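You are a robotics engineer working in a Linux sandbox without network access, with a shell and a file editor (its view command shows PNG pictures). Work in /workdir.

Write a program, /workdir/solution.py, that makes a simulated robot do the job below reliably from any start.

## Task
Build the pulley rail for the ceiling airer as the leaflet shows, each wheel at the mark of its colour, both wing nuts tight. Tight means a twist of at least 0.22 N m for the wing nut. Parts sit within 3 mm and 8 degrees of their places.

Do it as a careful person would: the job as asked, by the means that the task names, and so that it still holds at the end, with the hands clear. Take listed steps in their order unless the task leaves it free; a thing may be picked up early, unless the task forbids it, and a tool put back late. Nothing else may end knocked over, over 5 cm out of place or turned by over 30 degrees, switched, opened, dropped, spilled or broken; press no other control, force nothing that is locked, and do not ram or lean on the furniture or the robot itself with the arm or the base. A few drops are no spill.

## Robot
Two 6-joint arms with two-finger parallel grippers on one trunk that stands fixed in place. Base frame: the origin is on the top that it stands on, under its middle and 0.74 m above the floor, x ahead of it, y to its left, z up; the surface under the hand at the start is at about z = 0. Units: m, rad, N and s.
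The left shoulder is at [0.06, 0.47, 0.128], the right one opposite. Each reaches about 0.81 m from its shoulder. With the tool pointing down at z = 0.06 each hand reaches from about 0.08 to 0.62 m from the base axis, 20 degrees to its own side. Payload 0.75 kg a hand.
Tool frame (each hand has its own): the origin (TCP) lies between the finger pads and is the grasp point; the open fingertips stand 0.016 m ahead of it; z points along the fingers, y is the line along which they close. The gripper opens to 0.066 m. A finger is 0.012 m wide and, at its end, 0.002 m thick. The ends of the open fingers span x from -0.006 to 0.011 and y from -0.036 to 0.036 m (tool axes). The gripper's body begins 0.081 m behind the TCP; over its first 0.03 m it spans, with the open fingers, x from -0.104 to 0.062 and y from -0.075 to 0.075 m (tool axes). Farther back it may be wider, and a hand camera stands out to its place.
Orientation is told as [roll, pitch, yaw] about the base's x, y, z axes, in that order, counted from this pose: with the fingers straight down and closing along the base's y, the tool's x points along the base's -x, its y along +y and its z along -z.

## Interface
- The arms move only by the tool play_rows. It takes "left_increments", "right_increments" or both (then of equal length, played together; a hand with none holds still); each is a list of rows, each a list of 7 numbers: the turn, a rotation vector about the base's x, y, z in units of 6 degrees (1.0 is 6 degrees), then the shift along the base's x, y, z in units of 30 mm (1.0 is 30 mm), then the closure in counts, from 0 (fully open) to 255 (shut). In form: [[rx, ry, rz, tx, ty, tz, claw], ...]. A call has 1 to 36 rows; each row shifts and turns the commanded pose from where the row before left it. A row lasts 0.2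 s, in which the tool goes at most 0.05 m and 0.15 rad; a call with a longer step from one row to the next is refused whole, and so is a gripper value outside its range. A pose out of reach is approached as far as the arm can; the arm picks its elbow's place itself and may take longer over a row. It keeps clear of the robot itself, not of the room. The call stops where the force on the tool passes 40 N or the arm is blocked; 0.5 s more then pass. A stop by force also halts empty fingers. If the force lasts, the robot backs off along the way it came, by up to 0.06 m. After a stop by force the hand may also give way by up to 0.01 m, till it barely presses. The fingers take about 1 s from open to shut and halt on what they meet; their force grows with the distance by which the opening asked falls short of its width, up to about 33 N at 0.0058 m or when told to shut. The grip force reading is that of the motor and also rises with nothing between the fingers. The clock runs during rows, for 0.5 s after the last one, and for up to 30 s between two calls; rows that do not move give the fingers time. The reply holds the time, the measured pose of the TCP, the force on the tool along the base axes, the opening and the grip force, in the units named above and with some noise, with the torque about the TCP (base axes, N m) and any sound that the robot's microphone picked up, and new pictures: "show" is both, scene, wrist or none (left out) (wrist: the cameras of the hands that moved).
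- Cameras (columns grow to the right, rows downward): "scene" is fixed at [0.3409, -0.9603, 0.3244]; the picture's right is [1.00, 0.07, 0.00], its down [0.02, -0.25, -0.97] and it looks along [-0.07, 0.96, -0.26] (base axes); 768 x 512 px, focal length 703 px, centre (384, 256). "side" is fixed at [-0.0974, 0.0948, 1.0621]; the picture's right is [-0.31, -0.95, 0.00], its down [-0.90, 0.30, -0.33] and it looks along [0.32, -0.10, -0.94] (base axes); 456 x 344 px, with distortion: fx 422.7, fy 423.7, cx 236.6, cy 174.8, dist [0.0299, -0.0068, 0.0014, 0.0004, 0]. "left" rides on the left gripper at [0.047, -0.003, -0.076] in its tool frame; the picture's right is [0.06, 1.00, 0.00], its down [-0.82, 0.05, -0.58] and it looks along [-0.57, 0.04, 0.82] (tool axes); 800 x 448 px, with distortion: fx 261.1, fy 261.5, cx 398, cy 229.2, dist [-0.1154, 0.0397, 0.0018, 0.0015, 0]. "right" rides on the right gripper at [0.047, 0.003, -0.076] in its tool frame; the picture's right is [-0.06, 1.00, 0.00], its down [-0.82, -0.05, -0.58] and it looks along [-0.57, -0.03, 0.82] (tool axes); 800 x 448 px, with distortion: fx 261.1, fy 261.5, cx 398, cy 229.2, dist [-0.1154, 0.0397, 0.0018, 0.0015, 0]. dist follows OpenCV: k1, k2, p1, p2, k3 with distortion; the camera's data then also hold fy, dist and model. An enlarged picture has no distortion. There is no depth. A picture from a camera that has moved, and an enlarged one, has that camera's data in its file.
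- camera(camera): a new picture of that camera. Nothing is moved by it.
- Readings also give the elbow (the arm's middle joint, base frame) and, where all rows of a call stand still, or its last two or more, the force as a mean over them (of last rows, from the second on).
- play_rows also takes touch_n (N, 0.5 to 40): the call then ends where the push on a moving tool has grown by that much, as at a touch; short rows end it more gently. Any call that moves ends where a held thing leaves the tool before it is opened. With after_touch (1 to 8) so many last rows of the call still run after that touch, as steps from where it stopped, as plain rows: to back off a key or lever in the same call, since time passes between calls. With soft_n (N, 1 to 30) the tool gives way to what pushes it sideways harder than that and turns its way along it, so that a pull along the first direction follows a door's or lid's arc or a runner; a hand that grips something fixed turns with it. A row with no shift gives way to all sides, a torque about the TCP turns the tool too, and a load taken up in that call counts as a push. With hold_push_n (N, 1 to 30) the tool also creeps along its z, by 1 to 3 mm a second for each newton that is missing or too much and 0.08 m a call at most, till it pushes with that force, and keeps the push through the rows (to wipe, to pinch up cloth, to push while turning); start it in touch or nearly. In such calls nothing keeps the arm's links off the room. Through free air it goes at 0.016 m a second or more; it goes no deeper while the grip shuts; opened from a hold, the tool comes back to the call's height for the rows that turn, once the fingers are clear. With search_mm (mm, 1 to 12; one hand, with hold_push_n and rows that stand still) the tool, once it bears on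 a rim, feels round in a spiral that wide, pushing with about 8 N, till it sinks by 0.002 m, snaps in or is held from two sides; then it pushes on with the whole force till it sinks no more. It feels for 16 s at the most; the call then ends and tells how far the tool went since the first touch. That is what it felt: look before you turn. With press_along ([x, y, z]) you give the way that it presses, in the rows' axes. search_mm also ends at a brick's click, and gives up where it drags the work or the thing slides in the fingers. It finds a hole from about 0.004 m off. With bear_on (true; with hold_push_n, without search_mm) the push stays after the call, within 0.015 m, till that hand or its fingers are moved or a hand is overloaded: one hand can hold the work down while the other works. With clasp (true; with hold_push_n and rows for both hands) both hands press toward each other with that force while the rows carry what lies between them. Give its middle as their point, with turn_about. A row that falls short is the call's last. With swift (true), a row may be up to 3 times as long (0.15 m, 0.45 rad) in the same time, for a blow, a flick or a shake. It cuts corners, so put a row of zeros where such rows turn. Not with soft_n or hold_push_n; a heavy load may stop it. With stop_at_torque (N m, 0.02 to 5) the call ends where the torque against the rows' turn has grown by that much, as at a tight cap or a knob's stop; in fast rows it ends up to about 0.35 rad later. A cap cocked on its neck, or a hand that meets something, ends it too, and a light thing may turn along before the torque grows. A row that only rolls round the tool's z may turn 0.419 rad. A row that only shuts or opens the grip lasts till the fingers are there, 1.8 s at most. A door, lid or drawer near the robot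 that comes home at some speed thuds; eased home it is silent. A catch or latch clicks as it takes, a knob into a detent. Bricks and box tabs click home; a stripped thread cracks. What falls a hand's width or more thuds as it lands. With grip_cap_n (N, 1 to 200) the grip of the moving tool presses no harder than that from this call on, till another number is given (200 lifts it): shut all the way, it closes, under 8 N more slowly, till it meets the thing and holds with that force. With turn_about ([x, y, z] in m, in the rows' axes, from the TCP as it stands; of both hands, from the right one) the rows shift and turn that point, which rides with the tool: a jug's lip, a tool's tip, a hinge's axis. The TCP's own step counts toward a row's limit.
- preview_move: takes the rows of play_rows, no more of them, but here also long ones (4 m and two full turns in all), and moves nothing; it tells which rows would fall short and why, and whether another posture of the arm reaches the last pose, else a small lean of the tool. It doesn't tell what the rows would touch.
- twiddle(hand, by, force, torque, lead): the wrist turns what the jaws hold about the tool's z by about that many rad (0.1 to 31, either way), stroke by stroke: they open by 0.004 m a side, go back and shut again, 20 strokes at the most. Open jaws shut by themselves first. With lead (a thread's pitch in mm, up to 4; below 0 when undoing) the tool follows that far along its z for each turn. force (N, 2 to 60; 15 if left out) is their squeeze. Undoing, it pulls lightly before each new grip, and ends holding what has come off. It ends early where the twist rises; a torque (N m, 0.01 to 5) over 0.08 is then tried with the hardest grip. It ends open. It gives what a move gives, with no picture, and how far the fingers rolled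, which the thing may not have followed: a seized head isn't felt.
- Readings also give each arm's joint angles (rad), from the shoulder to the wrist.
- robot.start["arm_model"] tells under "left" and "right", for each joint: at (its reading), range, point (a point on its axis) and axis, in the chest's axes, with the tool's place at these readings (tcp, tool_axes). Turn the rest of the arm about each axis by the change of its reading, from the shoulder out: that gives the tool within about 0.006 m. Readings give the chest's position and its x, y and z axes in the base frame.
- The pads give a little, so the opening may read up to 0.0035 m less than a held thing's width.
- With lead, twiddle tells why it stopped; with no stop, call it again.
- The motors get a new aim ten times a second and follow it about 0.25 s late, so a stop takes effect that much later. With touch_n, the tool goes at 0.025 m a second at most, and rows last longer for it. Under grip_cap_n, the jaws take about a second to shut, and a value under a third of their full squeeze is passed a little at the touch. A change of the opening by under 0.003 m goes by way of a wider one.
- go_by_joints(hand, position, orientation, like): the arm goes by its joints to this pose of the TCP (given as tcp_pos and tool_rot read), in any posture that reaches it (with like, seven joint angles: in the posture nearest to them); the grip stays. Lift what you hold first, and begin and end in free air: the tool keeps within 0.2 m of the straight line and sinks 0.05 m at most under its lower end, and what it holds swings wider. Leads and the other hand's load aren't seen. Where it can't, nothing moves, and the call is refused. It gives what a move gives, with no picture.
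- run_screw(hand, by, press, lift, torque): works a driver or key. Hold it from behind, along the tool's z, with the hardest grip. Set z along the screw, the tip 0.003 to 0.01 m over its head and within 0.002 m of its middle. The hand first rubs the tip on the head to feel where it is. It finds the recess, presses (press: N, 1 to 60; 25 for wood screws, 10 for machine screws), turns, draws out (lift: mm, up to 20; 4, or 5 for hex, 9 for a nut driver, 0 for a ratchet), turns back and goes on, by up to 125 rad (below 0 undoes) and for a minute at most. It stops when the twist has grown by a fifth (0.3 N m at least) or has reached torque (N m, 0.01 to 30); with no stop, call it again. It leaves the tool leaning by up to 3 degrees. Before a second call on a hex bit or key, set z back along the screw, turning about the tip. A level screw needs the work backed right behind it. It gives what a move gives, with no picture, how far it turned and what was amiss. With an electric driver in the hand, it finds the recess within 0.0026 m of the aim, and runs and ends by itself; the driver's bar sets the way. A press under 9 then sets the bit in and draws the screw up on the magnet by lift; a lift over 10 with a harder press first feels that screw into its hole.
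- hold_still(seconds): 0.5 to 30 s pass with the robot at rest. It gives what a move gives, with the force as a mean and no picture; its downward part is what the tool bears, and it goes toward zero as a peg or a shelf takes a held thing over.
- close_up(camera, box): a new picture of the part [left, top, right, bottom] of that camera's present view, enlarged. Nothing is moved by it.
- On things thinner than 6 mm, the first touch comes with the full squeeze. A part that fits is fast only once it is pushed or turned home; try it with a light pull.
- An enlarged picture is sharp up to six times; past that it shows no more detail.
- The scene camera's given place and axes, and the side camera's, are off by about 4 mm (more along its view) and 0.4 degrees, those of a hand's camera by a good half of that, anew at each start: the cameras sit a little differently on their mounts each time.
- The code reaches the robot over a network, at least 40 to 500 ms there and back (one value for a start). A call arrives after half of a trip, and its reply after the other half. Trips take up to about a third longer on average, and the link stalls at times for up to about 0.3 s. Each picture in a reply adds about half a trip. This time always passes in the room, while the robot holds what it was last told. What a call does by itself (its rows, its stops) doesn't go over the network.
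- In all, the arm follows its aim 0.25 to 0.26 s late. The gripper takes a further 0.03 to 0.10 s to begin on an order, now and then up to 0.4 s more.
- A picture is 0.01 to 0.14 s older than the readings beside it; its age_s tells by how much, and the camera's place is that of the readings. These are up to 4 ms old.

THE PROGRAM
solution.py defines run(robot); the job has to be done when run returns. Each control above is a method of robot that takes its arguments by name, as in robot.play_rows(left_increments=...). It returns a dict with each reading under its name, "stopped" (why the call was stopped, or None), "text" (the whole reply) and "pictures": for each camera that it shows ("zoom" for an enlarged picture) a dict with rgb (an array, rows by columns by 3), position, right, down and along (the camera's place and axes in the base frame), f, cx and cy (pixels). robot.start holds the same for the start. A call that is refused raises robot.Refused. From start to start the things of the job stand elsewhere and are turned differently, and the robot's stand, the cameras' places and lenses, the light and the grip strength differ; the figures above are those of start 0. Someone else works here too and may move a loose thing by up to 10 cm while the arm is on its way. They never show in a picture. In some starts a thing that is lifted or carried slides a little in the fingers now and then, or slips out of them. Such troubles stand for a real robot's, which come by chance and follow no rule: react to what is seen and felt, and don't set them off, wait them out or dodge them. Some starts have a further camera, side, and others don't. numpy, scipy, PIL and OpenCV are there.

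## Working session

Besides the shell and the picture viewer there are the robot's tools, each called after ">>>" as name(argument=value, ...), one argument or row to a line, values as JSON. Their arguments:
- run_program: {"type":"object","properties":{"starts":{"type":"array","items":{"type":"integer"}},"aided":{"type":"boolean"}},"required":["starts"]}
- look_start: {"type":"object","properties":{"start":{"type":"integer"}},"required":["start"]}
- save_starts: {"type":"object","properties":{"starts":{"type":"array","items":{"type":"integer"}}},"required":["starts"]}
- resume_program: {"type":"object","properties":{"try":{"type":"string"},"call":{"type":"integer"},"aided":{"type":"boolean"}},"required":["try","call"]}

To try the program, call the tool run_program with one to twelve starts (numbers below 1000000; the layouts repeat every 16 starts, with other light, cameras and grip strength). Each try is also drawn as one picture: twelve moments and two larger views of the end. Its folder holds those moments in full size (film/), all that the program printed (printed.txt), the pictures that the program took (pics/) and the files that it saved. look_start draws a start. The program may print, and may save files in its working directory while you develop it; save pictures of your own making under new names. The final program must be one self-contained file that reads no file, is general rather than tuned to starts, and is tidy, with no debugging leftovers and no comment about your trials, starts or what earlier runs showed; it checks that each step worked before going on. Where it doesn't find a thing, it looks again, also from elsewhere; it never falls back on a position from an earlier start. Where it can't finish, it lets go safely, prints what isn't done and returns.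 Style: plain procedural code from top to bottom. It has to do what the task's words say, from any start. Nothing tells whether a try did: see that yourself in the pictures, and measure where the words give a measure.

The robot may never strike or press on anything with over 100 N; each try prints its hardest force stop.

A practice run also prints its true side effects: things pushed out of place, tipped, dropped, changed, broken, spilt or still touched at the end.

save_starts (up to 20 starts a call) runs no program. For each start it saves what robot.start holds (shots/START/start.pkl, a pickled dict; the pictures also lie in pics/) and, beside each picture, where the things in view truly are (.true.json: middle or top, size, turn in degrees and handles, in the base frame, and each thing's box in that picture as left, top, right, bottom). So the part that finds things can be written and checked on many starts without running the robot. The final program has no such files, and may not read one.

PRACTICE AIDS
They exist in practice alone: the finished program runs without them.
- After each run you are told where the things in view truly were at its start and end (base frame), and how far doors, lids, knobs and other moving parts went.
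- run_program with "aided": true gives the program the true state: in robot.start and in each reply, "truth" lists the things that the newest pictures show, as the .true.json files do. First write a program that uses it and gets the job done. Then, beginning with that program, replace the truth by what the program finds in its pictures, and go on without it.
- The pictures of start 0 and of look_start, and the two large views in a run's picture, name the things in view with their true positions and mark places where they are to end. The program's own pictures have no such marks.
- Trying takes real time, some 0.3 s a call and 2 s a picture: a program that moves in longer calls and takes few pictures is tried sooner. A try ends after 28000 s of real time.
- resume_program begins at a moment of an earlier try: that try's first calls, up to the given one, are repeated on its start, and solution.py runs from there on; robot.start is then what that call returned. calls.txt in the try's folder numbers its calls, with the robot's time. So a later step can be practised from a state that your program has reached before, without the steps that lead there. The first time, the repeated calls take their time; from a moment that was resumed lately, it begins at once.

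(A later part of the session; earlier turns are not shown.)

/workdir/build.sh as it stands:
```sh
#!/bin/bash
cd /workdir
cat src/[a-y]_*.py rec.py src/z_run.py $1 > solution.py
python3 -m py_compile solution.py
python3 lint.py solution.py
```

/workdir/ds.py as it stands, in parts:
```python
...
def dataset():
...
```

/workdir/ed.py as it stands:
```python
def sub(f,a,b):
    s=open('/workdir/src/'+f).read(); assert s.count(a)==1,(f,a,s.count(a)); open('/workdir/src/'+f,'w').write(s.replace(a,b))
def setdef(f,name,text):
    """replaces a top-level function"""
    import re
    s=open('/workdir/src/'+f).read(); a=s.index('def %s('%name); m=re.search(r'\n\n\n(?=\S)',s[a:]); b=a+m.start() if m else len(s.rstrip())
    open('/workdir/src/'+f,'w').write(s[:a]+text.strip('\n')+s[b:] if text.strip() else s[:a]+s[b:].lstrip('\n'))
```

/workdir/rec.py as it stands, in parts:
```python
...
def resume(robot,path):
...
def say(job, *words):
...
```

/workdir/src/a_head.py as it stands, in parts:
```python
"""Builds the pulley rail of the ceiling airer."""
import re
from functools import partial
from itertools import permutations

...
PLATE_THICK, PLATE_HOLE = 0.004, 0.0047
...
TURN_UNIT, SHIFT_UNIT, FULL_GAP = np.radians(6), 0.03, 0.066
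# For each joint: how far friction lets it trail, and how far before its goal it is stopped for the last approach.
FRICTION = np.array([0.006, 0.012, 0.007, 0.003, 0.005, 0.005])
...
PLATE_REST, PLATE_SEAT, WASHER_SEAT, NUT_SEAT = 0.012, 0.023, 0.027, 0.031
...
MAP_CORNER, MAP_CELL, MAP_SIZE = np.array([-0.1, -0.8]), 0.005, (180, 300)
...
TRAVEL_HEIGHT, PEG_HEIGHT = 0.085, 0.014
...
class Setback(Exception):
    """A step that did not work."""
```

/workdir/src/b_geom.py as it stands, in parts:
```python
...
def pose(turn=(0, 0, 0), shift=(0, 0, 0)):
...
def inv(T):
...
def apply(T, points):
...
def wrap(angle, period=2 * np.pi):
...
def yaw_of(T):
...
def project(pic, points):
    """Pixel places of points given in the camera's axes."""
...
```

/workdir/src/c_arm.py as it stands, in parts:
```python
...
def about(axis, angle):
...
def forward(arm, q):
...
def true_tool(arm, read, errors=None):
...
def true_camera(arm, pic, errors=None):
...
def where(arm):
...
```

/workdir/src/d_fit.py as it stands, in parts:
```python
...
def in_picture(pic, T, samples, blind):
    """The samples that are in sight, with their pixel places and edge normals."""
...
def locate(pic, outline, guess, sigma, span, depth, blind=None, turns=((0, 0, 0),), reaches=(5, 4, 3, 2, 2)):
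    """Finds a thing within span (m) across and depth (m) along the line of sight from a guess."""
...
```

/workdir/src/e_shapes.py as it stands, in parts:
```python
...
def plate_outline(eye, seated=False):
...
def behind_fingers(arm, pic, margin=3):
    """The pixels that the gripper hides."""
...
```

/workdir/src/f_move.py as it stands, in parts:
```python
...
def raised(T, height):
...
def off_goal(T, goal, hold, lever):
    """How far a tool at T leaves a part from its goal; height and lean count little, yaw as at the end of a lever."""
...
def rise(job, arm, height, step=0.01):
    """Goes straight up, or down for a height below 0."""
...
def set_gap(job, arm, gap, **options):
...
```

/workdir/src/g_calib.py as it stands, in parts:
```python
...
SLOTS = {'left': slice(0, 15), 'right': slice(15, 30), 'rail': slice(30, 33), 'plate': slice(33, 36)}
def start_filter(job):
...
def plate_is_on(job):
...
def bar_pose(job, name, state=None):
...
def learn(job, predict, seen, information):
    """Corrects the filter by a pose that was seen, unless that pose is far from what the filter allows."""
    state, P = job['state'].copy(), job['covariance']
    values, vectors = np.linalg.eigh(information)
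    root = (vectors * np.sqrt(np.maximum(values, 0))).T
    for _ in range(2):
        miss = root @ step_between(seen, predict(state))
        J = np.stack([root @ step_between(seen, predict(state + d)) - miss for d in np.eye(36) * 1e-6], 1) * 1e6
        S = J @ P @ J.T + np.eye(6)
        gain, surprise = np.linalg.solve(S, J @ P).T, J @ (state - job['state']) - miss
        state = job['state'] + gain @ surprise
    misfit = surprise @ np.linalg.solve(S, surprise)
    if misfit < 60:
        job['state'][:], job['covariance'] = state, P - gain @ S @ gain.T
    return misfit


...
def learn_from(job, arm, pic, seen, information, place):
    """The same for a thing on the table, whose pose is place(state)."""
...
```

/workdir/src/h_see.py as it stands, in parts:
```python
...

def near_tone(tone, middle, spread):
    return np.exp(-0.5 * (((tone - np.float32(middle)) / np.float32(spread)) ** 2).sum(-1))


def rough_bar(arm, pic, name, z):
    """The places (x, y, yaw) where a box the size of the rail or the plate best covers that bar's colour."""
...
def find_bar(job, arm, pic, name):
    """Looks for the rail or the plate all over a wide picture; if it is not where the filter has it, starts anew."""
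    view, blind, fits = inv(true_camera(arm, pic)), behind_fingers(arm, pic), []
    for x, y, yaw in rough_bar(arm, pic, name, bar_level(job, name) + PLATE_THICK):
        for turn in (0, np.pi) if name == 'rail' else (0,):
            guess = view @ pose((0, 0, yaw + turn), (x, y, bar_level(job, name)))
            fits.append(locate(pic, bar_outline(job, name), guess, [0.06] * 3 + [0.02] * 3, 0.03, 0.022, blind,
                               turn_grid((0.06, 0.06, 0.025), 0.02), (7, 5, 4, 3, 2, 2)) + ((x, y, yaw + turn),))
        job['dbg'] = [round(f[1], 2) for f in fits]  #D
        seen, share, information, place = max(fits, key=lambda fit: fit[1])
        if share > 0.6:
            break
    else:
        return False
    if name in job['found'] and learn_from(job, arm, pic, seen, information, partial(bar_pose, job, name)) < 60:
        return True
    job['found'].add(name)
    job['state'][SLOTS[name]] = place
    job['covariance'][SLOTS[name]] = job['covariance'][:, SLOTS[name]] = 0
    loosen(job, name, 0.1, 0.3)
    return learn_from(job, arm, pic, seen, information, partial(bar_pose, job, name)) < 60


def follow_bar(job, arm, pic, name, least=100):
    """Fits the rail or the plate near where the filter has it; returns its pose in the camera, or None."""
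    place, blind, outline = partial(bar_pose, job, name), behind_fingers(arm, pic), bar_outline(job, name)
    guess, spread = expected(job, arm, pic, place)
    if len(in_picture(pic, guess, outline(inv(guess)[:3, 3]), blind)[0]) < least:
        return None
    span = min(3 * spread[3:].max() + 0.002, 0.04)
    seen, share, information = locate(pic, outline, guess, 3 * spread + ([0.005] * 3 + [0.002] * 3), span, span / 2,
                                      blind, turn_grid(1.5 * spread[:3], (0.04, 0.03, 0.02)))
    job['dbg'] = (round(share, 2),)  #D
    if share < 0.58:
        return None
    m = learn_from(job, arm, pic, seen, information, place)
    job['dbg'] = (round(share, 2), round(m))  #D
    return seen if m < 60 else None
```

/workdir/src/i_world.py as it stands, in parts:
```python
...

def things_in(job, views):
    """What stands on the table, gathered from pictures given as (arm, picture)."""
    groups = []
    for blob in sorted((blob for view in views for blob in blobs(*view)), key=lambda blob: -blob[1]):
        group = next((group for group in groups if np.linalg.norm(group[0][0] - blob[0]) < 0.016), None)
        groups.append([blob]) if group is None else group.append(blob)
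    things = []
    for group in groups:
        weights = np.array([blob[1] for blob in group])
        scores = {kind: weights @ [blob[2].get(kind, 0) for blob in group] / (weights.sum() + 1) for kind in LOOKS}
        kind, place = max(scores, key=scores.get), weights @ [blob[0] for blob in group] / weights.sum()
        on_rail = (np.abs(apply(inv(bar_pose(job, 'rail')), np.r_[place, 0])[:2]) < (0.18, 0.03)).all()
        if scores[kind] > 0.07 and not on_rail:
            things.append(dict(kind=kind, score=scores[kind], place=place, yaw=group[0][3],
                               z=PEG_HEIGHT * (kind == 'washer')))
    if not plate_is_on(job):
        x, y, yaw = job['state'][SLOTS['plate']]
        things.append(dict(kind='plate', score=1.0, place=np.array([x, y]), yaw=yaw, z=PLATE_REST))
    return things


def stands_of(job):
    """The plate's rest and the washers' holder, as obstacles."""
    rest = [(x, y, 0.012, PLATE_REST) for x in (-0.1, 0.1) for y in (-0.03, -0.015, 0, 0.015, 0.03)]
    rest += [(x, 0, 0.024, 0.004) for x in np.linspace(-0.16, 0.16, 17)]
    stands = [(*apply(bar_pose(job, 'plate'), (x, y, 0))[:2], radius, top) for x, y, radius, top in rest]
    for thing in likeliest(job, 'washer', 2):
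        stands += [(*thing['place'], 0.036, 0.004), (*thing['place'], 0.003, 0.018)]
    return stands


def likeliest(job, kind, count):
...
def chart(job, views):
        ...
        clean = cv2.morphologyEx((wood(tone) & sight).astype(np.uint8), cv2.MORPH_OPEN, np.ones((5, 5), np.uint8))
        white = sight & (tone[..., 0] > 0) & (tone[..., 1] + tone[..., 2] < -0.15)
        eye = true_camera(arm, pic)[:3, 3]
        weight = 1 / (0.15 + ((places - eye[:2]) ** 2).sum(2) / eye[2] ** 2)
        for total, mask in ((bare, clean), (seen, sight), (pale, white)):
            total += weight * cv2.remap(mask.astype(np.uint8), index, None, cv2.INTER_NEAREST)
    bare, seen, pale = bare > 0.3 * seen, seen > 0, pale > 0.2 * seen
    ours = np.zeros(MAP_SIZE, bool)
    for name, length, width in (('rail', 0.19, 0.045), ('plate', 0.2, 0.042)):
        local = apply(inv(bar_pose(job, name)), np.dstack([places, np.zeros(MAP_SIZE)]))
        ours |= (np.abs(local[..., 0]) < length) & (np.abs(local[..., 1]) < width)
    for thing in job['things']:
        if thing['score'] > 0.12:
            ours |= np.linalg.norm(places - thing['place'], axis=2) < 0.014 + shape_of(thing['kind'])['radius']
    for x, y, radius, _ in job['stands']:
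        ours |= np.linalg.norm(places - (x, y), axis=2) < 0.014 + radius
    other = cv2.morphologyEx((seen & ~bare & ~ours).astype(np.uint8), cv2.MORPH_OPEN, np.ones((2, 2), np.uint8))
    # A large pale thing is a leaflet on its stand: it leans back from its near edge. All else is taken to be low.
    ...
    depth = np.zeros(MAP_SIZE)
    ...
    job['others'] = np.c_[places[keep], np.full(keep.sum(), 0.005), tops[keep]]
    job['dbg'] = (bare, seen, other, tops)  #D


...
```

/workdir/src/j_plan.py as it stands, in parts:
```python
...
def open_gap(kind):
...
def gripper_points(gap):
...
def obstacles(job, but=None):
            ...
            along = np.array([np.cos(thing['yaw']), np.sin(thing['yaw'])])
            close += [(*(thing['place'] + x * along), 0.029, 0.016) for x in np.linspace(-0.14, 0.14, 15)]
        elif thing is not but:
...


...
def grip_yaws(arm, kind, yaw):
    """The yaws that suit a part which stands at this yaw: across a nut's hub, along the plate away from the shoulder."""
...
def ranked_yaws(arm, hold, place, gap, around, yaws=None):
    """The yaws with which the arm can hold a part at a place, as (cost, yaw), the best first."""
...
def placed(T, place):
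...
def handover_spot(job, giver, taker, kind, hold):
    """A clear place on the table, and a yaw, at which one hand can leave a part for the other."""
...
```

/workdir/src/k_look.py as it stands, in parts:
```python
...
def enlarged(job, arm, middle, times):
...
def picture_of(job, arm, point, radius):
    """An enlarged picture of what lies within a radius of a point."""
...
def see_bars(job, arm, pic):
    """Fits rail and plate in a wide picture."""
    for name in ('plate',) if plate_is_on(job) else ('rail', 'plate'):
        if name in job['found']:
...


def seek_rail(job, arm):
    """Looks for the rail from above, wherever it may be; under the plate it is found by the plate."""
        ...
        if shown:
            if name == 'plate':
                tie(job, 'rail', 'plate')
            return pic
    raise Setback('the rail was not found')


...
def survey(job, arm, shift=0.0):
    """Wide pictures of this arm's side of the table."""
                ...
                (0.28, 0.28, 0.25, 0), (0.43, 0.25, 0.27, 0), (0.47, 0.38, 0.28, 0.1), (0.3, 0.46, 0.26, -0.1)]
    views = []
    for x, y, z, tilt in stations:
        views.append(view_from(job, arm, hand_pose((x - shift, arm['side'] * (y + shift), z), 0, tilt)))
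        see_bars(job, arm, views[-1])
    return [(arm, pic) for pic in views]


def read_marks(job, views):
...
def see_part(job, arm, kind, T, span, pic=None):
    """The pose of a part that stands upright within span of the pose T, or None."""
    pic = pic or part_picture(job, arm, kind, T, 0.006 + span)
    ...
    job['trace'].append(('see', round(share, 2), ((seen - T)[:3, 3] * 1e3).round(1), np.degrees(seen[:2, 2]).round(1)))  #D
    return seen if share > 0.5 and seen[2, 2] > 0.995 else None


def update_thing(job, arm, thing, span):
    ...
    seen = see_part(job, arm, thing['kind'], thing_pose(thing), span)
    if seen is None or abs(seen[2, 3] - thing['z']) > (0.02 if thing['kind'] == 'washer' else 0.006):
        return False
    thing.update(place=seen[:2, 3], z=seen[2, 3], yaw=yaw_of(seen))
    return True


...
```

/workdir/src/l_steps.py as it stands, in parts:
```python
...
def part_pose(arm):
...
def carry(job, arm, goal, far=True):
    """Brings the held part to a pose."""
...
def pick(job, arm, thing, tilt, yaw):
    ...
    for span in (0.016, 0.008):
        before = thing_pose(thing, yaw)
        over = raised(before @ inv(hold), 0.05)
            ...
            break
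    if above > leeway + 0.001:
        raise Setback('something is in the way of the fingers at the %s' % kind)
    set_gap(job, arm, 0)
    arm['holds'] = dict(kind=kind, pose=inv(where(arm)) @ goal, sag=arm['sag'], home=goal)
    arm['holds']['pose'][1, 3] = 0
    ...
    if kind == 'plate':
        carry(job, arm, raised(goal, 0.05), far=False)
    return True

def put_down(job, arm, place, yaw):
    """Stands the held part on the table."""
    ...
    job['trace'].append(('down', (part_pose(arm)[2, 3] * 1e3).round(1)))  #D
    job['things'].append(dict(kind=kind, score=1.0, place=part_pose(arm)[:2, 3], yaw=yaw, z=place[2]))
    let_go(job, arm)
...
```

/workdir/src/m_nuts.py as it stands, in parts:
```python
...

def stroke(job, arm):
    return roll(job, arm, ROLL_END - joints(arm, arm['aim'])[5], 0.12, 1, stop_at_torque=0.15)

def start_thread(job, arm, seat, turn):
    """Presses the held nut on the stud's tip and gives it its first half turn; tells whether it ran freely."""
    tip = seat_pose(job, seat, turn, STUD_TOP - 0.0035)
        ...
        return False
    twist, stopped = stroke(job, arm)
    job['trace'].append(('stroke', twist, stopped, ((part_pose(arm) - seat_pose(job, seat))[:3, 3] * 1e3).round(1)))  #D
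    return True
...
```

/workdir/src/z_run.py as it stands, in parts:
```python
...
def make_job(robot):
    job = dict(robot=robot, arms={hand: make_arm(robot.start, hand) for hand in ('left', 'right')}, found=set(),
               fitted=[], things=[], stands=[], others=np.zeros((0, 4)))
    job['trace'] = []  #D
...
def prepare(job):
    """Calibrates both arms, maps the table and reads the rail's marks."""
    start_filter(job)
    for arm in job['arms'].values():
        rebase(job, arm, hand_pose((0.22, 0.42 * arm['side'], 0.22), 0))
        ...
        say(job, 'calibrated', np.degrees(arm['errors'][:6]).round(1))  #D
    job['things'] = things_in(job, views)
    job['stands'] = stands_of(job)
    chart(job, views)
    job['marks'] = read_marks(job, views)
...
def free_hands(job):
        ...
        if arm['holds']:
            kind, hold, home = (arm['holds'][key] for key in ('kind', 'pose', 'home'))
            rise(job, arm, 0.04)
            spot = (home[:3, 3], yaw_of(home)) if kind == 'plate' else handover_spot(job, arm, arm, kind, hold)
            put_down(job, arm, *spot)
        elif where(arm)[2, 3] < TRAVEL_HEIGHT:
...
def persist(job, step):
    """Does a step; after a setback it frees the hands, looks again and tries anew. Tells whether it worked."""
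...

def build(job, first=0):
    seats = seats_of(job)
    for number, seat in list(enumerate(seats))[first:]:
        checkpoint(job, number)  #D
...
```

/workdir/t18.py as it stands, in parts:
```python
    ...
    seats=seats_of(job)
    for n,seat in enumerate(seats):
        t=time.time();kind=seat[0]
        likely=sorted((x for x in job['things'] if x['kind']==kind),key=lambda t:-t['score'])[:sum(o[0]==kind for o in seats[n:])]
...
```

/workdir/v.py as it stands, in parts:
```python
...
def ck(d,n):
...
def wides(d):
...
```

```bash
cd /workdir && cp -r src tmp/src_before_plate && python3 - <<'E'
from ed import *
sub('a_head.py',"import re\n","import re\nfrom contextlib import suppress\n")
sub('i_world.py',"def things_in(job, views):",'''def loose_plate(views):
    """The plate's pose however it lies, from the picture that shows most of it; None if none shows it well."""
    leans = [(roll, pitch, yaw) for roll in (-0.5, -0.25, 0, 0.25, 0.5) for pitch in (-0.07, 0, 0.07)
             for yaw in (-0.025, 0, 0.025)]
    best, most = None, 0.5
    for arm, pic in views:
        camera, blind = true_camera(arm, pic), behind_fingers(arm, pic)
        for x, y, yaw in rough_bar(arm, pic, 'plate', 0.02):
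            guess = inv(camera) @ pose((0, 0, yaw), (x, y, 0.016))
            seen, share, _ = locate(pic, plate_outline, guess, [0.4, 0.1, 0.1] + [0.03] * 3, 0.03, 0.025, blind, leans,
                                    (7, 5, 4, 3, 2, 2))
            outline = plate_outline(inv(seen)[:3, 3])
            share *= len(in_picture(pic, seen, outline, blind)[0]) / len(outline)
            if share > most:
                best, most = camera @ seen, share
        if most > 0.85:
            break
    return best


def lean_of(T):
    """The turn that takes the upright to the z axis of a pose."""
    axis = np.cross((0, 0, 1), T[:3, 2])
    return axis / np.sinc(np.arccos(np.clip(T[2, 2], -1, 1)) / np.pi)


def thing_at(kind, T, score=1.0):
    """A thing on the table; all but the plate are taken to stand upright."""
    lean = lean_of(T) * (kind == 'plate')
    return dict(kind=kind, score=score, place=T[:2, 3], z=T[2, 3], yaw=yaw_of(pose(-lean) @ T), lean=lean)


def thing_pose(thing, yaw=None):
    return pose(thing['lean'], np.r_[thing['place'], thing['z']]) @ about(2, thing['yaw'] if yaw is None else yaw)


def things_in(job, views):''')
sub('i_world.py',"""            things.append(dict(kind=kind, score=scores[kind], place=place, yaw=group[0][3],
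                               z=PEG_HEIGHT * (kind == 'washer')))
    if not plate_is_on(job):
        x, y, yaw = job['state'][SLOTS['plate']]
        things.append(dict(kind='plate', score=1.0, place=np.array([x, y]), yaw=yaw, z=PLATE_REST))
    return things""","""            T = pose((0, 0, group[0][3]), np.r_[place, PEG_HEIGHT * (kind == 'washer')])
            things.append(thing_at(kind, T, scores[kind]))
    plate = None if plate_is_on(job) else loose_plate(views)
    return things if plate is None else things + [thing_at('plate', plate)]""")
sub('i_world.py',"""apply(bar_pose(job, 'plate'), (x, y, 0))""","""apply(job['rest'], (x, y, 0))""")
sub('i_world.py',"""    for name, length, width in (('rail', 0.19, 0.045), ('plate', 0.2, 0.042)):
        local = apply(inv(bar_pose(job, name)), np.dstack([places, np.zeros(MAP_SIZE)]))
        ours |= (np.abs(local[..., 0]) < length) & (np.abs(local[..., 1]) < width)
""","""    for T in [bar_pose(job, 'rail'), job['rest']] + [thing_pose(thing) for thing in likeliest(job, 'plate', 1)]:
        local = apply(inv(T), np.dstack([places, np.zeros(MAP_SIZE)]))
        ours |= (np.abs(local[..., 0]) < 0.2) & (np.abs(local[..., 1]) < 0.045)
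""")
sub('j_plan.py',"0.029, 0.016) for x in np.linspace(-0.14, 0.14, 15)]","0.029, thing['z'] + PLATE_THICK)\n                      for x in np.linspace(-0.14, 0.14, 15)]")
sub('k_look.py','''    """Fits rail and plate in a wide picture."""
    for name in ('plate',) if plate_is_on(job) else ('rail', 'plate'):''','''    """Fits the rail in a wide picture, and the plate where its height is known: on the rail, or at first on its rest."""
    for name in ('plate',) if plate_is_on(job) else ('rail',) if job['stands'] else ('rail', 'plate'):''')
sub('k_look.py','''    """The pose of a part that stands upright within span of the pose T, or None."""''','''    """The pose of a part that stands within span of the pose T and leans no other way, or None."""''')
sub('k_look.py',"""    return seen if share > 0.5 and seen[2, 2] > 0.995 else None""","""    return seen if share > 0.5 and seen[:3, 2] @ T[:3, 2] > 0.995 else None""")
sub('k_look.py',"""    if seen is None or abs(seen[2, 3] - thing['z']) > (0.02 if thing['kind'] == 'washer' else 0.006):
        return False
    thing.update(place=seen[:2, 3], z=seen[2, 3], yaw=yaw_of(seen))
    return True""","""    if seen is None or abs(seen[2, 3] - thing['z']) > (0.02 if thing['kind'] in ('washer', 'plate') else 0.006):
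        return False
    thing.update(thing_at(thing['kind'], seen, thing['score']))
    return True""")
setdef('k_look.py','thing_pose','')
sub('l_steps.py',"""    if above > leeway + 0.001:
""","""    if above > leeway + 0.001 and apply(where(arm), gripper_points(arm['gap']))[:, 2].min() > 0.002:
""")
sub('l_steps.py',"sag=arm['sag'], home=goal)","sag=arm['sag'])")
sub('l_steps.py',"""        carry(job, arm, raised(goal, 0.05), far=False)
    return True""","""        carry(job, arm, raised(pose((0, 0, yaw), goal[:3, 3]), 0.05), far=False)
    return True""")
sub('l_steps.py',"""    job['things'].append(dict(kind=kind, score=1.0, place=part_pose(arm)[:2, 3], yaw=yaw, z=place[2]))""","""    job['things'].append(thing_at(kind, placed(goal, np.r_[part_pose(arm)[:2, 3], place[2]])))""")
sub('z_run.py',"""            kind, hold, home = (arm['holds'][key] for key in ('kind', 'pose', 'home'))
            rise(job, arm, 0.04)
            spot = (home[:3, 3], yaw_of(home)) if kind == 'plate' else handover_spot(job, arm, arm, kind, hold)
            put_down(job, arm, *spot)""","""            kind, hold = arm['holds']['kind'], arm['holds']['pose']
            rise(job, arm, 0.04)
            if kind == 'plate':
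                put_down(job, arm, job['rest'][:3, 3], grip_yaws(arm, kind, yaw_of(job['rest']))[0])
            else:
                put_down(job, arm, *handover_spot(job, arm, arm, kind, hold))""")
sub('z_run.py',"""    if not plate_is_on(job):
        job['found'].discard('plate')
    views = []
    for arm in job['arms'].values():
        arm['claw'] = 0.0
        views += [(arm, seek_rail(job, arm))] + survey(job, arm, shift)
""","""    views = []
    for arm in job['arms'].values():
        arm['claw'] = 0.0
        with suppress(Setback):
            views.append((arm, seek_rail(job, arm)))
        views += survey(job, arm, shift)
""")
sub('z_run.py',"""    start_filter(job)
""","""    job.update(found=set(), stands=[])
    start_filter(job)
""")
sub('z_run.py',"""    job['things'] = things_in(job, views)
    job['stands'] = stands_of(job)
""","""    if 'plate' not in job['found']:
        raise Setback('the plate was not found')
    job['rest'], job['things'] = bar_pose(job, 'plate'), things_in(job, views)
    job['stands'] = stands_of(job)
""")
sub('z_run.py',"""for hand in ('left', 'right')}, found=set(),
               fitted=[], things=[], stands=[], others=np.zeros((0, 4)))""","""for hand in ('left', 'right')},
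               fitted=[], things=[], others=np.zeros((0, 4)))""")
E
grep -n "stands" src/*.py | head -20
cat > t45.py <<'E'
from ds import *
import time
for s,job,W in dataset():
    t=time.time(); P=loose_plate([(job['arms'][p['hand']],p) for p in W]); R=bar_pose(job,'plate')
    print(s,None if P is None else (((P-R)[:3,3]*1e3).round(1),np.degrees(lean_of(P)).round(1),np.degrees(wrap(yaw_of(P)-yaw_of(R),np.pi)).round(1)),round(time.time()-t,1))
job=ck('runs/029_start21',13); W=[p for p in wides('runs/029_start21') if 373<p['call']<394]
P=loose_plate([(job['arms'][p['hand']],p) for p in W]); print(P)
E
python3 t45.py
```

```text
src/c_arm.py:56:    """What the readings show when the tool truly stands at T."""
src/e_shapes.py:81:    """The end of a stud that stands out over a washer; origin on the table under it."""
src/i_world.py:75:    """What stands on the table, gathered from pictures given as (arm, picture)."""
src/i_world.py:93:def stands_of(job):
src/i_world.py:97:    stands = [(*apply(job['rest'], (x, y, 0))[:2], radius, top) for x, y, radius, top in rest]
src/i_world.py:99:        stands += [(*thing['place'], 0.036, 0.004), (*thing['place'], 0.003, 0.018)]
src/i_world.py:100:    return stands
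src/i_world.py:132:    for x, y, radius, _ in job['stands']:
src/j_plan.py:59:    return np.vstack([on_rail] + close + job['stands']), np.vstack([job['others'], rough])
src/j_plan.py:88:    """The yaws that suit a part which stands at this yaw: across a nut's hub, along the plate away from the shoulder."""
src/k_look.py:38:    reply = move(job, arm, way_to(job, arm, T) if job['stands'] else [T], rest=2, show='wrist')
src/k_look.py:45:        move(job, arm, way_to(job, arm, T) if job['stands'] else [T])
src/k_look.py:57:    for name in ('plate',) if plate_is_on(job) else ('rail',) if job['stands'] else ('rail', 'plate'):
src/k_look.py:140:    """The pose of a part that stands within span of the pose T and leans no other way, or None."""
src/k_look.py:175:    """Brings the rail's place up to date from where the hand stands; returns the picture, or None."""
src/k_look.py:188:    """Corrects the rail's place by where a stud stands in the plate's hole."""
src/l_steps.py:26:    """Looks at a part, grips it and lifts it; False if it stands so that another grip has to be chosen."""
src/z_run.py:14:    job.update(found=set(), stands=[])
src/z_run.py:25:    job['stands'] = stands_of(job)
Still running in the background as job /tmp/bash_jobs.1000/f467c2931e2f (pid 7016).
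```

```bash
cd /workdir && cat /tmp/bash_jobs.1000/f467c2931e2f/stdout | tail -22; cat /tmp/bash_jobs.1000/f467c2931e2f/stderr; free -g; nproc
```

```text
src/c_arm.py:56:    """What the readings show when the tool truly stands at T."""
src/e_shapes.py:81:    """The end of a stud that stands out over a washer; origin on the table under it."""
src/i_world.py:75:    """What stands on the table, gathered from pictures given as (arm, picture)."""
src/i_world.py:93:def stands_of(job):
src/i_world.py:97:    stands = [(*apply(job['rest'], (x, y, 0))[:2], radius, top) for x, y, radius, top in rest]
src/i_world.py:99:        stands += [(*thing['place'], 0.036, 0.004), (*thing['place'], 0.003, 0.018)]
src/i_world.py:100:    return stands
src/i_world.py:132:    for x, y, radius, _ in job['stands']:
src/j_plan.py:59:    return np.vstack([on_rail] + close + job['stands']), np.vstack([job['others'], rough])
src/j_plan.py:88:    """The yaws that suit a part which stands at this yaw: across a nut's hub, along the plate away from the shoulder."""
src/k_look.py:38:    reply = move(job, arm, way_to(job, arm, T) if job['stands'] else [T], rest=2, show='wrist')
src/k_look.py:45:        move(job, arm, way_to(job, arm, T) if job['stands'] else [T])
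src/k_look.py:57:    for name in ('plate',) if plate_is_on(job) else ('rail',) if job['stands'] else ('rail', 'plate'):
src/k_look.py:140:    """The pose of a part that stands within span of the pose T and leans no other way, or None."""
src/k_look.py:175:    """Brings the rail's place up to date from where the hand stands; returns the picture, or None."""
src/k_look.py:188:    """Corrects the rail's place by where a stud stands in the plate's hole."""
src/l_steps.py:26:    """Looks at a part, grips it and lifts it; False if it stands so that another grip has to be chosen."""
src/z_run.py:14:    job.update(found=set(), stands=[])
src/z_run.py:25:    job['stands'] = stands_of(job)
bash: line 306:  7023 Killed                     python3 t45.py
               total        used        free      shared  buff/cache   available
Mem:               3           0           3           0           0           3
Swap:              0           0           0
2
```

```bash
cd /workdir && sed -i 's/        out.append((int(d.split(.start.)\[1\]),job,W))/        yield int(d.split("start")[1]),job,W/; /^    return out$/d' ds.py && tail -4 ds.py && cat > t46.py <<'E'
from ds import *
import time
for s,job,W in dataset():
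    for p in W[:8]:
        arm=job['arms'][p['hand']]
        t=time.time(); r=rough_bar(arm,p,'plate',0.02); t1=time.time()-t
        t=time.time(); P=loose_plate([(arm,p)]); R=bar_pose(job,'plate')
        print(s,len(r),round(t1,1),None if P is None else (((P-R)[:3,3]*1e3).round(1),np.degrees(lean_of(P)).round(1),np.degrees(wrap(yaw_of(P)-yaw_of(R),np.pi)).round(1)),round(time.time()-t,1),flush=True)
    break
E
timeout 300 python3 t46.py
```

```text
            pickle.dump((job,W),open(c,'wb'))
        job,W=pickle.load(open(c,'rb'))
        for h,a in job['arms'].items(): a['errors']=job['state'][SLOTS[h]]
        yield int(d.split("start")[1]),job,W
10 2 0.3 None 1.6
10 2 0.2 None 1.8
10 0 0.2 None 0.2
10 1 0.2 None 1.1
10 0 0.2 None 0.2
10 2 0.3 (array([-0.1, -0.2,  0.3]), array([ 0.3,  0.2, -0. ]), np.float64(0.2)) 1.7
10 1 0.3 (array([ 0.6,  1.1, -2. ]), array([-0.8, -0.6,  0. ]), np.float64(-0.8)) 0.9
10 1 0.3 (array([ 1.1,  0.4, -3. ]), array([-0.6, -0.8,  0. ]), np.float64(-0.6)) 0.9
```

```bash
cd /workdir && sed -i 's/round(time.time()-t,1))$/round(time.time()-t,1),flush=True)/' t45.py && timeout 560 python3 t45.py
```

```text
10 (array([-0.5,  0.7,  0.6]), array([ 0.1,  0.3, -0. ]), np.float64(0.0)) 10.5
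11 (array([ 0.4, -0.1, -0.2]), array([-0.1,  0.5,  0. ]), np.float64(0.0)) 22.0
12 (array([-0. , -0.2,  0. ]), array([-0. , -0.1,  0. ]), np.float64(-0.0)) 23.8
13 (array([-0.3,  0.1,  0.3]), array([ 0.1, -0.5,  0. ]), np.float64(0.1)) 8.2
8 (array([-0.1,  0.1, -1.2]), array([-0.2, -0.4,  0. ]), np.float64(-0.1)) 18.4
9 (array([ 0.8, -0.6,  0.5]), array([-0.2, -0.2,  0. ]), np.float64(-0.0)) 29.2
14 (array([ 0.3, -0.4,  0.3]), array([-0.2, -0.1,  0. ]), np.float64(-0.0)) 27.8
15 (array([ 0.3, -0.3,  2.6]), array([-0.8, -0.4,  0. ]), np.float64(0.0)) 26.9
16 (array([-0. , -0.7,  1.4]), array([-0.6,  0.2,  0. ]), np.float64(0.0)) 29.0
18 (array([-0.2,  0.8,  1.1]), array([ 0.2,  0.2, -0. ]), np.float64(0.0)) 12.0
19 (array([ 0.2, -0.5,  0.3]), array([-0.2,  0.3,  0. ]), np.float64(0.0)) 31.1
20 (array([ 0.3, -0.7,  0.9]), array([-0.2, -0.4,  0. ]), np.float64(-0.0)) 30.6
21 (array([-0.3,  0.4, -0.9]), array([ 0.3,  0.5, -0. ]), np.float64(-0.0)) 14.6
22 (array([0.1, 0.8, 0.4]), array([ 0.3, -0. ,  0. ]), np.float64(0.0)) 11.6
23 (array([ 0. ,  0.3, -0.2]), array([ 0. , -0.5,  0. ]), np.float64(-0.1)) 11.2
24 (array([ 0.3, -0.3,  0.2]), array([-0.1, -0.4,  0. ]), np.float64(0.0)) 22.2
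27 (array([ 0.2,  0.1, -0. ]), array([-0.2,  0.4,  0. ]), np.float64(0.1)) 25.3
28 (array([-0.2, -0.4,  0.4]), array([-0.1,  0.4,  0. ]), np.float64(-0.0)) 27.5
[[-0.005  1.     0.017  0.387]
 [-1.    -0.005 -0.004 -0.027]
 [-0.004 -0.017  1.    -0.001]
 [ 0.     0.     0.     1.   ]]
```

```bash
cd /workdir && sed -i 's/if most > 0.85:/if most > 0.72:/' src/i_world.py && cat x8.py | head -30 && grep -n "step 13" runs/029_start21/trace.txt && cat > x9.py <<'E'

def run(robot):
    job=resume(robot,'029_start21/ck13.pkl')
    job['rest']=bar_pose(job,'plate')
    for t in job['things']: t['lean']=np.zeros(3)
    real=globals()['insert']; drops=[0,1,2]
    def dropping(job,arm,seat):
        if drops:
            k=drops.pop(0); R=bar_pose(job,'rail'); y=yaw_of(part_pose(arm))
            place=[job['rest'][:3,3]+(-0.04,-0.01,0.05),(0.36,-0.04,0.06),R[:3,3]+(0.04,0.01,0.07)][k]
            carry(job,arm,pose((0,0,y+(0,0.1,-0.05)[k]),place))
            claw=arm['claw']
            set_gap(job,arm,0.066)
        return real(job,arm,seat)
    globals()['insert']=dropping
    seat=('plate',0.0,0.0,PLATE_SEAT)
    say(job,persist(job,partial(fit_part,job,seat,1)))
E
./build.sh x9.py
```

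```text
def run(robot):
    job=resume(robot,'029_start22/ck06.pkl')
    seats=seats_of(job); seat=seats[6]
    arm=fetch(job,seat,3); turn=seat_turn(job,arm,seat)
    F=lambda: job["robot"].last[arm["hand"]+"_contact_force"]
    for k in range(14):
        a=k*2.4; off=(0.0014*np.cos(a),0.0014*np.sin(a))
        over=partial(seat_pose,job,seat,turn,pin_top(seat)+0.001)
        carry(job,arm,raised(over(),0.023),k==0); see_rail(job,arm); see_held(job,arm); r0=job['state'][30:33].copy()
        g=pose(shift=(*off,0))@over(); hold=arm['holds']['pose']
        at=lambda: ((part_pose(arm)-raised(over(),-0.001))[:3,3]*1e3).round(1)
        settle(job,arm,hold,g,0.0006)
        t=lower(job,arm,hold,raised(g,-0.006),step=0.0015)
        s=f'{np.round(off,4)*1e3} {(r0[:2]*1e3).round(1)} {at()}'
        for force,sway in ((5,0),(5,0.012),(7,0.022)):
            if at()[2]>-3.8:
                rock(job,arm,force,sway); s+=f' | {at()} {F()[2]}'
        rise(job,arm,0.012-at()[2]/1000); print(s,'up',at()); say(job,k)
62:[363] step 13
```

>>> resume_program(
  try="029_start21",
  call=363,
)

```text
start 21: the program ran to its end; ended at 878 s after 123 calls; force stops 0; side effects: none; picture: runs/032_start21/film.png
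truly, at the start (base frame, m): steel pulley rail middle [0.234, -0.078, 0.02], turned 88.0 degrees; white guide roller middle [0.447, -0.402, 0.009], turned 148.0 degrees; white guide roller middle [0.056, -0.331, 0.009], turned -100.0 degrees; white guide roller middle [0.501, -0.354, 0.009], turned -117.0 degrees; brass bush middle [0.088, 0.176, 0.009], turned 174.0 degrees; red pulley wheel middle [0.344, 0.071, 0.007], turned -122.0 degrees; brass bush middle [0.446, 0.269, 0.009], turned -5.0 degrees; yellow pulley wheel middle [0.27, 0.169, 0.007], turned -92.0 degrees; brass bush middle [0.508, 0.251, 0.009], turned 61.0 degrees; green pulley wheel middle [0.365, 0.28, 0.007], turned 44.0 degrees; brass bush middle [0.369, 0.166, 0.009], turned 41.0 degrees; blue pulley wheel middle [0.177, 0.155, 0.007], turned -74.0 degrees; teal cover plate middle [0.458, 0.009, 0.014], turned -88.0 degrees; black spacer middle [0.337, -0.233, 0.009], turned 27.0 degrees; orange fibre washer middle [0.466, -0.209, 0.016], turned -88.0 degrees; black spacer middle [0.211, -0.329, 0.009], turned 38.0 degrees
truly, at the end (base frame, m): steel pulley rail middle [0.235, -0.08, 0.02], turned 89.0 degrees; white guide roller middle [0.213, -0.144, 0.014], turned -150.0 degrees; white guide roller middle [0.217, -0.016, 0.014], turned -115.0 degrees; white guide roller middle [0.215, -0.08, 0.014], turned -58.0 degrees; brass bush middle [0.236, -0.112, 0.014], turned -172.0 degrees; red pulley wheel middle [0.234, -0.176, 0.014], turned -102.0 degrees; brass bush middle [0.239, 0.016, 0.014], turned -53.0 degrees; yellow pulley wheel middle [0.235, -0.112, 0.014], turned -104.0 degrees; brass bush middle [0.237, -0.049, 0.014], turned 17.0 degrees; green pulley wheel middle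 [0.237, -0.049, 0.014], turned -14.0 degrees; blue pulley wheel middle [0.239, 0.016, 0.014], turned -74.0 degrees; teal cover plate middle [0.237, -0.081, 0.025], turned -91.0 degrees; black spacer middle [0.241, 0.065, 0.014], turned 59.0 degrees; orange fibre washer middle [0.466, -0.208, 0.016], turned -88.0 degrees; black spacer middle [0.233, -0.225, 0.014], turned 52.0 degrees; orange fibre washer middle [0.468, -0.262, 0.016], turned -88.0 degrees
Setback: the plate slipped out of the fingers
Setback: the plate slipped out of the fingers
Setback: the plate slipped out of the fingers
```

```bash
cd /workdir && cut -c1-600 runs/032_start21/trace.txt | grep -v "^    (r,"
```

```text
    
[1] plate [0.452 0.01 ] left 0.33 -88 1.25 
    (see,(0.95),([ 0.7, 0.3,-2.3]),([ 0.1,-0. ])) 1.6/8/0.4 0.3/3/0.2 (at,([0.4,0.2,1.1])) (gap,0.0515)
[10] Setback: the plate slipped out of the fingers
[30] [('washer', array([ 0.462, -0.209]), 0.44), ('washer', array([ 0.463, -0.264]), 0.58), ('nut', array([ 0.427, -0.458]), 0.58), ('nut', array([ 0.355, -0.363]), 0.64), ('plate', array([ 0.397, -0.013]), 1.0)]
    
[31] plate [ 0.397 -0.013] right 0.17 90 24.18 
    (see,(0.96),([-0.7,-1. , 1.7]),([-12.6, -0.3])) 0.5/6/0.4 0.9/2/0.1 (at,([-0.4, 0.6, 2.9])) (at,([-0.4, 0.5, 3.1])) (at,([-0.5, 0.5, 3.2])) (gap,0.0517)
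[43] Setback: the plate slipped out of the fingers
[65] [('nut', array([ 0.427, -0.458]), 0.51), ('washer', array([ 0.463, -0.263]), 0.68), ('washer', array([ 0.463, -0.209]), 0.64), ('nut', array([ 0.355, -0.363]), 0.63), ('plate', array([ 0.355, -0.035]), 1.0)]
    
[66] plate [ 0.355 -0.035] right 0 95 0.03 
    (see,(0.97),([-0.1,-0.2, 0.6]),([0.7,0.1])) 0.3/6/0.6 0.4/2/0.7 (at,([ 0.1,-0.5, 2.7])) (gap,0.0516)
[77] Setback: the plate slipped out of the fingers
[97] [('nut', array([ 0.428, -0.458]), 0.43), ('washer', array([ 0.464, -0.263]), 0.75), ('nut', array([ 0.355, -0.363]), 0.53), ('washer', array([ 0.463, -0.209]), 0.73), ('plate', array([ 0.278, -0.066]), 1.0)]
    
[99] plate [ 0.278 -0.066] left 0.17 -92 2.59 
    (see,(0.91),([ 1.6,-1.3,-0.3]),([22.3,-0.7])) 1.7/9/1.5 | 1.1/7/0.7 0.8/2/0.6 (at,([ 0.7,-1.2,-0.8])) (gap,0.0514) (turn,-180) (rail,((0.74),0)) (held,(0.92),([ 2.5,-0.7,-1. ,-0.5, 0.4,-1.6])) 2.0/7/1.5 | 4.3/11/0.4 0.9/0/0.8 (z,([ 0.9,-1. ,14.4])) (z,([0.8,0.5,5.9])) (z,([ 0.9,-1.9,-0.2])) (rail,((0.94),7)) (see,(0.91),([0. ,0. ,1.1]),([0.3,0.1]))
[123] True
```

View /workdir/runs/032_start21/film.png

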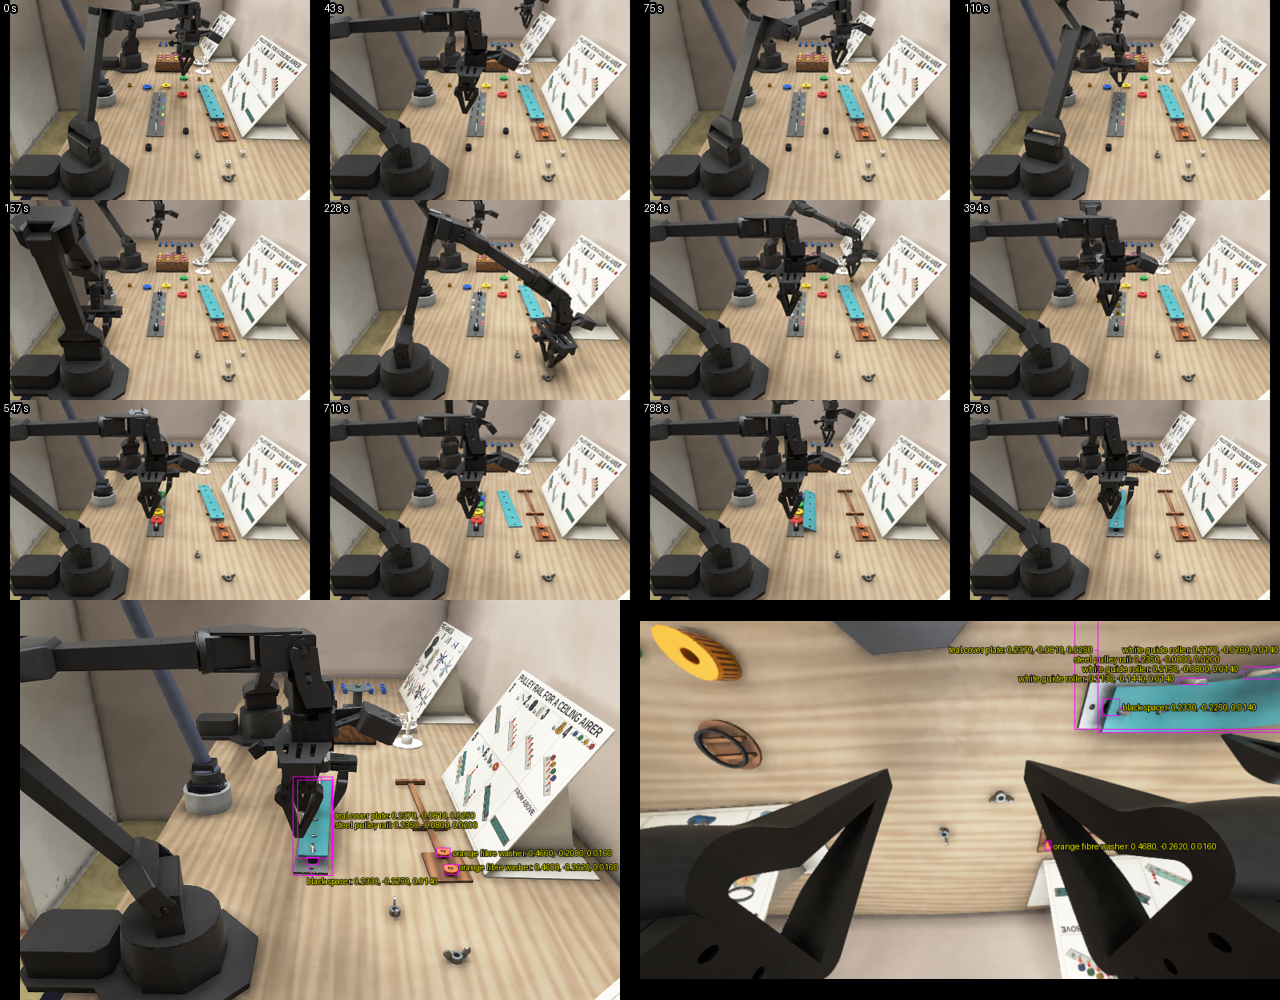

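```bash
cd /workdir && python3 - <<'E'
from ed import *
setdef('h_see.py','near_tone','')
sub('h_see.py',"""    m = learn_from(job, arm, pic, seen, information, place)
    job['dbg'] = (round(share, 2), round(m))  #D
    return seen if m < 60 else None""","""    return seen if learn_from(job, arm, pic, seen, information, place) else None""")
sub('h_see.py',"""partial(bar_pose, job, name)) < 60:
        return True""","""partial(bar_pose, job, name)):
        return True""")
sub('h_see.py',"""partial(bar_pose, job, name)) < 60
""","""partial(bar_pose, job, name))
""")
sub('g_calib.py','''    """Corrects the filter by a pose that was seen, unless that pose is far from what the filter allows."""''','''    """Corrects the filter by a pose that was seen; False if that pose is far from what the filter allows."""''')
sub('g_calib.py',"""    misfit = surprise @ np.linalg.solve(S, surprise)
    if misfit < 60:
        job['state'][:], job['covariance'] = state, P - gain @ S @ gain.T
    return misfit
""","""    job['trace'].append('m%.0f' % (surprise @ np.linalg.solve(S, surprise)))  #D
    if surprise @ np.linalg.solve(S, surprise) > 60:
        return False
    job['state'][:], job['covariance'] = state, P - gain @ S @ gain.T
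    return True
""")
sub('m_nuts.py','''"""Presses the held nut on the stud's tip and gives it its first half turn; tells whether it ran freely."""''','''"""Presses the held nut on the stud's tip and gives it its first half turn; False if it misses the tip."""''')
sub('m_nuts.py',"""    twist, stopped = stroke(job, arm)
    job['trace'].append(('stroke', twist, stopped, (""","""    stroke(job, arm)
    job['trace'].append(('stroke', job['robot'].last['stopped'], (""")
sub('z_run.py',"def build(job, first=0):","def build(job):")
sub('z_run.py',"list(enumerate(seats))[first:]:","enumerate(seats):\n        if number < job.get('first', 0): continue  #D")
sub('a_head.py',"# For each joint: how far friction lets it trail, and how far before its goal it is stopped for the last approach.","# For each joint: how far friction lets it trail, how far before its goal it is stopped for the last approach (rad),\n# and how stiff it is (N m per rad).")
sub('i_world.py',"    job['dbg'] = (bare, seen, other, tops)  #D\n","")
E
cat > final.sh <<'E'
#!/bin/bash
cd /workdir
cat src/[a-y]_*.py src/z_run.py | grep -v '#D$' | python3 -c "
import sys,re
s=sys.stdin.read()
s=re.sub(r'\n+(# -{20,})',r'\n\n\n\1',s); s=re.sub(r'\n+(def |class )',lambda m:'\n\n\n'+m.group(1),s)
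s=re.sub(r'(\n#[^\n]*)\n\n\n(def )',r'\1\n\n\2',s)
open('solution.py','w').write(s.strip()+'\n')"
python3 -m py_compile solution.py
python3 lint.py solution.py u
awk 'length>120{print FILENAME": "FNR": "length}' solution.py
wc -l solution.py
E
chmod +x final.sh; ./final.sh; cat lint.py; grep -n "trace\|dbg\|say(\|goal'\]" solution.py
```

```text
unused ['run', 'wide_picture']
solution.py: 41: 124
solution.py: 603: 121
solution.py: 791: 121
solution.py: 830: 126
solution.py: 976: 121
solution.py: 1110: 121
solution.py: 1236: 121
solution.py: 1275: 124
solution.py: 1297: 121
solution.py: 1374: 123
1823 solution.py
import symtable,builtins,sys,ast,re
src=open(sys.argv[1]).read(); top=symtable.symtable(src,'s','exec')
defined={s.get_name() for s in top.get_symbols() if s.is_assigned() or s.is_imported() or s.is_namespace()}|set(dir(builtins))
used=set()
def walk(t):
    for s in t.get_symbols():
        if s.is_global() and s.is_referenced():
            used.add(s.get_name())
            if s.get_name() not in defined: print('undefined',s.get_name(),'in',t.get_name())
    for c in t.get_children(): walk(c)
walk(top)
tree=ast.parse(src); sig={}
for n in tree.body:
    if isinstance(n,ast.FunctionDef): sig[n.name]=n.args
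for n in ast.walk(tree):
    if isinstance(n,ast.Call) and isinstance(n.func,ast.Name) and n.func.id in sig and not any(isinstance(a,ast.Starred) for a in n.args):
        a=sig[n.func.id]; names=[x.arg for x in a.args]; k=len(n.args)+sum(kw.arg in names for kw in n.keywords)
        if k<len(names)-len(a.defaults) or (len(n.args)>len(names) and not a.vararg): print('arity',n.func.id,n.lineno)
if len(sys.argv)>2: print('unused',sorted(defined-set(dir(builtins))-used))
```

```bash
cd /workdir && python3 -c "
from ed import *
setdef('k_look.py','wide_picture','')"; awk 'length>120' solution.py
```

```text
FINGER = np.array([[8.6, 0, 14.4], [8.6, 1.6, 14.4], [11.04, 7.43, 1.66], [-0.9, -0.25, 13.4], [-16.6, 4.16, -31.8]]) / 1000
        misses = np.stack([off_goal(true_tool(arm, forward(arm, start + arm['sides'] * (change + d))), goal, hold, lever)
        wood = sample[(sample[:, 0] > 4.2) & (sample[:, 1] + sample[:, 2] > 0.12) & (np.abs(sample[:, 1:]).max(1) < 0.5)]
    return partial(plate_outline, seated=plate_is_on(job)) if name == 'plate' else partial(rail_outline, fitted=job['fitted'])
    return sorted((thing for thing in job['things'] if thing['kind'] == kind), key=lambda thing: -thing['score'])[:count]
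    """The yaws that suit a part which stands at this yaw: across a nut's hub, along the plate away from the shoulder."""
        for give, yaw in ranked_yaws(giver, hold, (x, y, 0), open_gap(kind), (close, rough))[:4 if kind == 'nut' else 1]:
    return enlarged(job, arm, project(arm['lens'], point), np.clip(224 * point[2] / (radius * arm['lens']['f']), 1.15, 5.5))
    """Fits the rail in a wide picture, and the plate where its height is known: on the rail, or at first on its rest."""
    return picture_of(job, arm, apply(T, (0, 0, part['height'] / 2)), 0.16 if kind == 'plate' else part['radius'] + margin)
```

```bash
cd /workdir && python3 - <<'E'
from ed import *
sub('a_head.py',"FINGER = np.array([[8.6, 0, 14.4], [8.6, 1.6, 14.4], [11.04, 7.43, 1.66], [-0.9, -0.25, 13.4], [-16.6, 4.16, -31.8]]) / 1000","FINGER = np.array([[8.6, 0, 14.4], [8.6, 1.6, 14.4], [11.04, 7.43, 1.66], [-0.9, -0.25, 13.4],\n                   [-16.6, 4.16, -31.8]]) / 1000")
sub('f_move.py',"""        misses = np.stack([off_goal(true_tool(arm, forward(arm, start + arm['sides'] * (change + d))), goal, hold, lever)
                           for d in np.vstack([np.zeros(6), np.eye(6) * 1e-5])], 1)""","""        probes = start + arm['sides'] * (change + np.vstack([np.zeros(6), np.eye(6) * 1e-5]))
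        misses = np.stack([off_goal(true_tool(arm, forward(arm, q)), goal, hold, lever) for q in probes], 1)""")
sub('h_see.py',"""        wood = sample[(sample[:, 0] > 4.2) & (sample[:, 1] + sample[:, 2] > 0.12) & (np.abs(sample[:, 1:]).max(1) < 0.5)]
        table = np.median(wood if len(wood) > 100 else sample, axis=0)""","""        warm = (sample[:, 0] > 4.2) & (sample[:, 1] + sample[:, 2] > 0.12) & (np.abs(sample[:, 1:]).max(1) < 0.5)
        table = np.median(sample[warm] if warm.sum() > 100 else sample, axis=0)""")
sub('h_see.py',"""    return partial(plate_outline, seated=plate_is_on(job)) if name == 'plate' else partial(rail_outline, fitted=job['fitted'])""","""    if name == 'plate':
        return partial(plate_outline, seated=plate_is_on(job))
    return partial(rail_outline, fitted=job['fitted'])""")
sub('i_world.py',"""    return sorted((thing for thing in job['things'] if thing['kind'] == kind), key=lambda thing: -thing['score'])[:count]""","""    things = [thing for thing in job['things'] if thing['kind'] == kind]
    return sorted(things, key=lambda thing: -thing['score'])[:count]""")
sub('j_plan.py','"""The yaws that suit a part which stands at this yaw: across a nut\'s hub, along the plate away from the shoulder."""','"""The yaws that suit a part at this yaw: across a nut\'s hub, along the plate away from the shoulder."""')
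sub('j_plan.py',"""        for give, yaw in ranked_yaws(giver, hold, (x, y, 0), open_gap(kind), (close, rough))[:4 if kind == 'nut' else 1]:""","""        ranked = ranked_yaws(giver, hold, (x, y, 0), open_gap(kind), (close, rough))
        for give, yaw in ranked[:4 if kind == 'nut' else 1]:""")
sub('k_look.py',"""    return enlarged(job, arm, project(arm['lens'], point), np.clip(224 * point[2] / (radius * arm['lens']['f']), 1.15, 5.5))""","""    times = np.clip(224 * point[2] / (radius * arm['lens']['f']), 1.15, 5.5)
    return enlarged(job, arm, project(arm['lens'], point), times)""")
sub('k_look.py','"""Fits the rail in a wide picture, and the plate where its height is known: on the rail, or at first on its rest."""','"""Fits the rail in a wide picture, and the plate while its height is known: on its rest, or on the rail."""')
sub('k_look.py',"""    return picture_of(job, arm, apply(T, (0, 0, part['height'] / 2)), 0.16 if kind == 'plate' else part['radius'] + margin)""","""    radius = 0.16 if kind == 'plate' else part['radius'] + margin
    return picture_of(job, arm, apply(T, (0, 0, part['height'] / 2)), radius)""")
E
./final.sh; ./build.sh
```

```text
unused ['run']
1826 solution.py
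```

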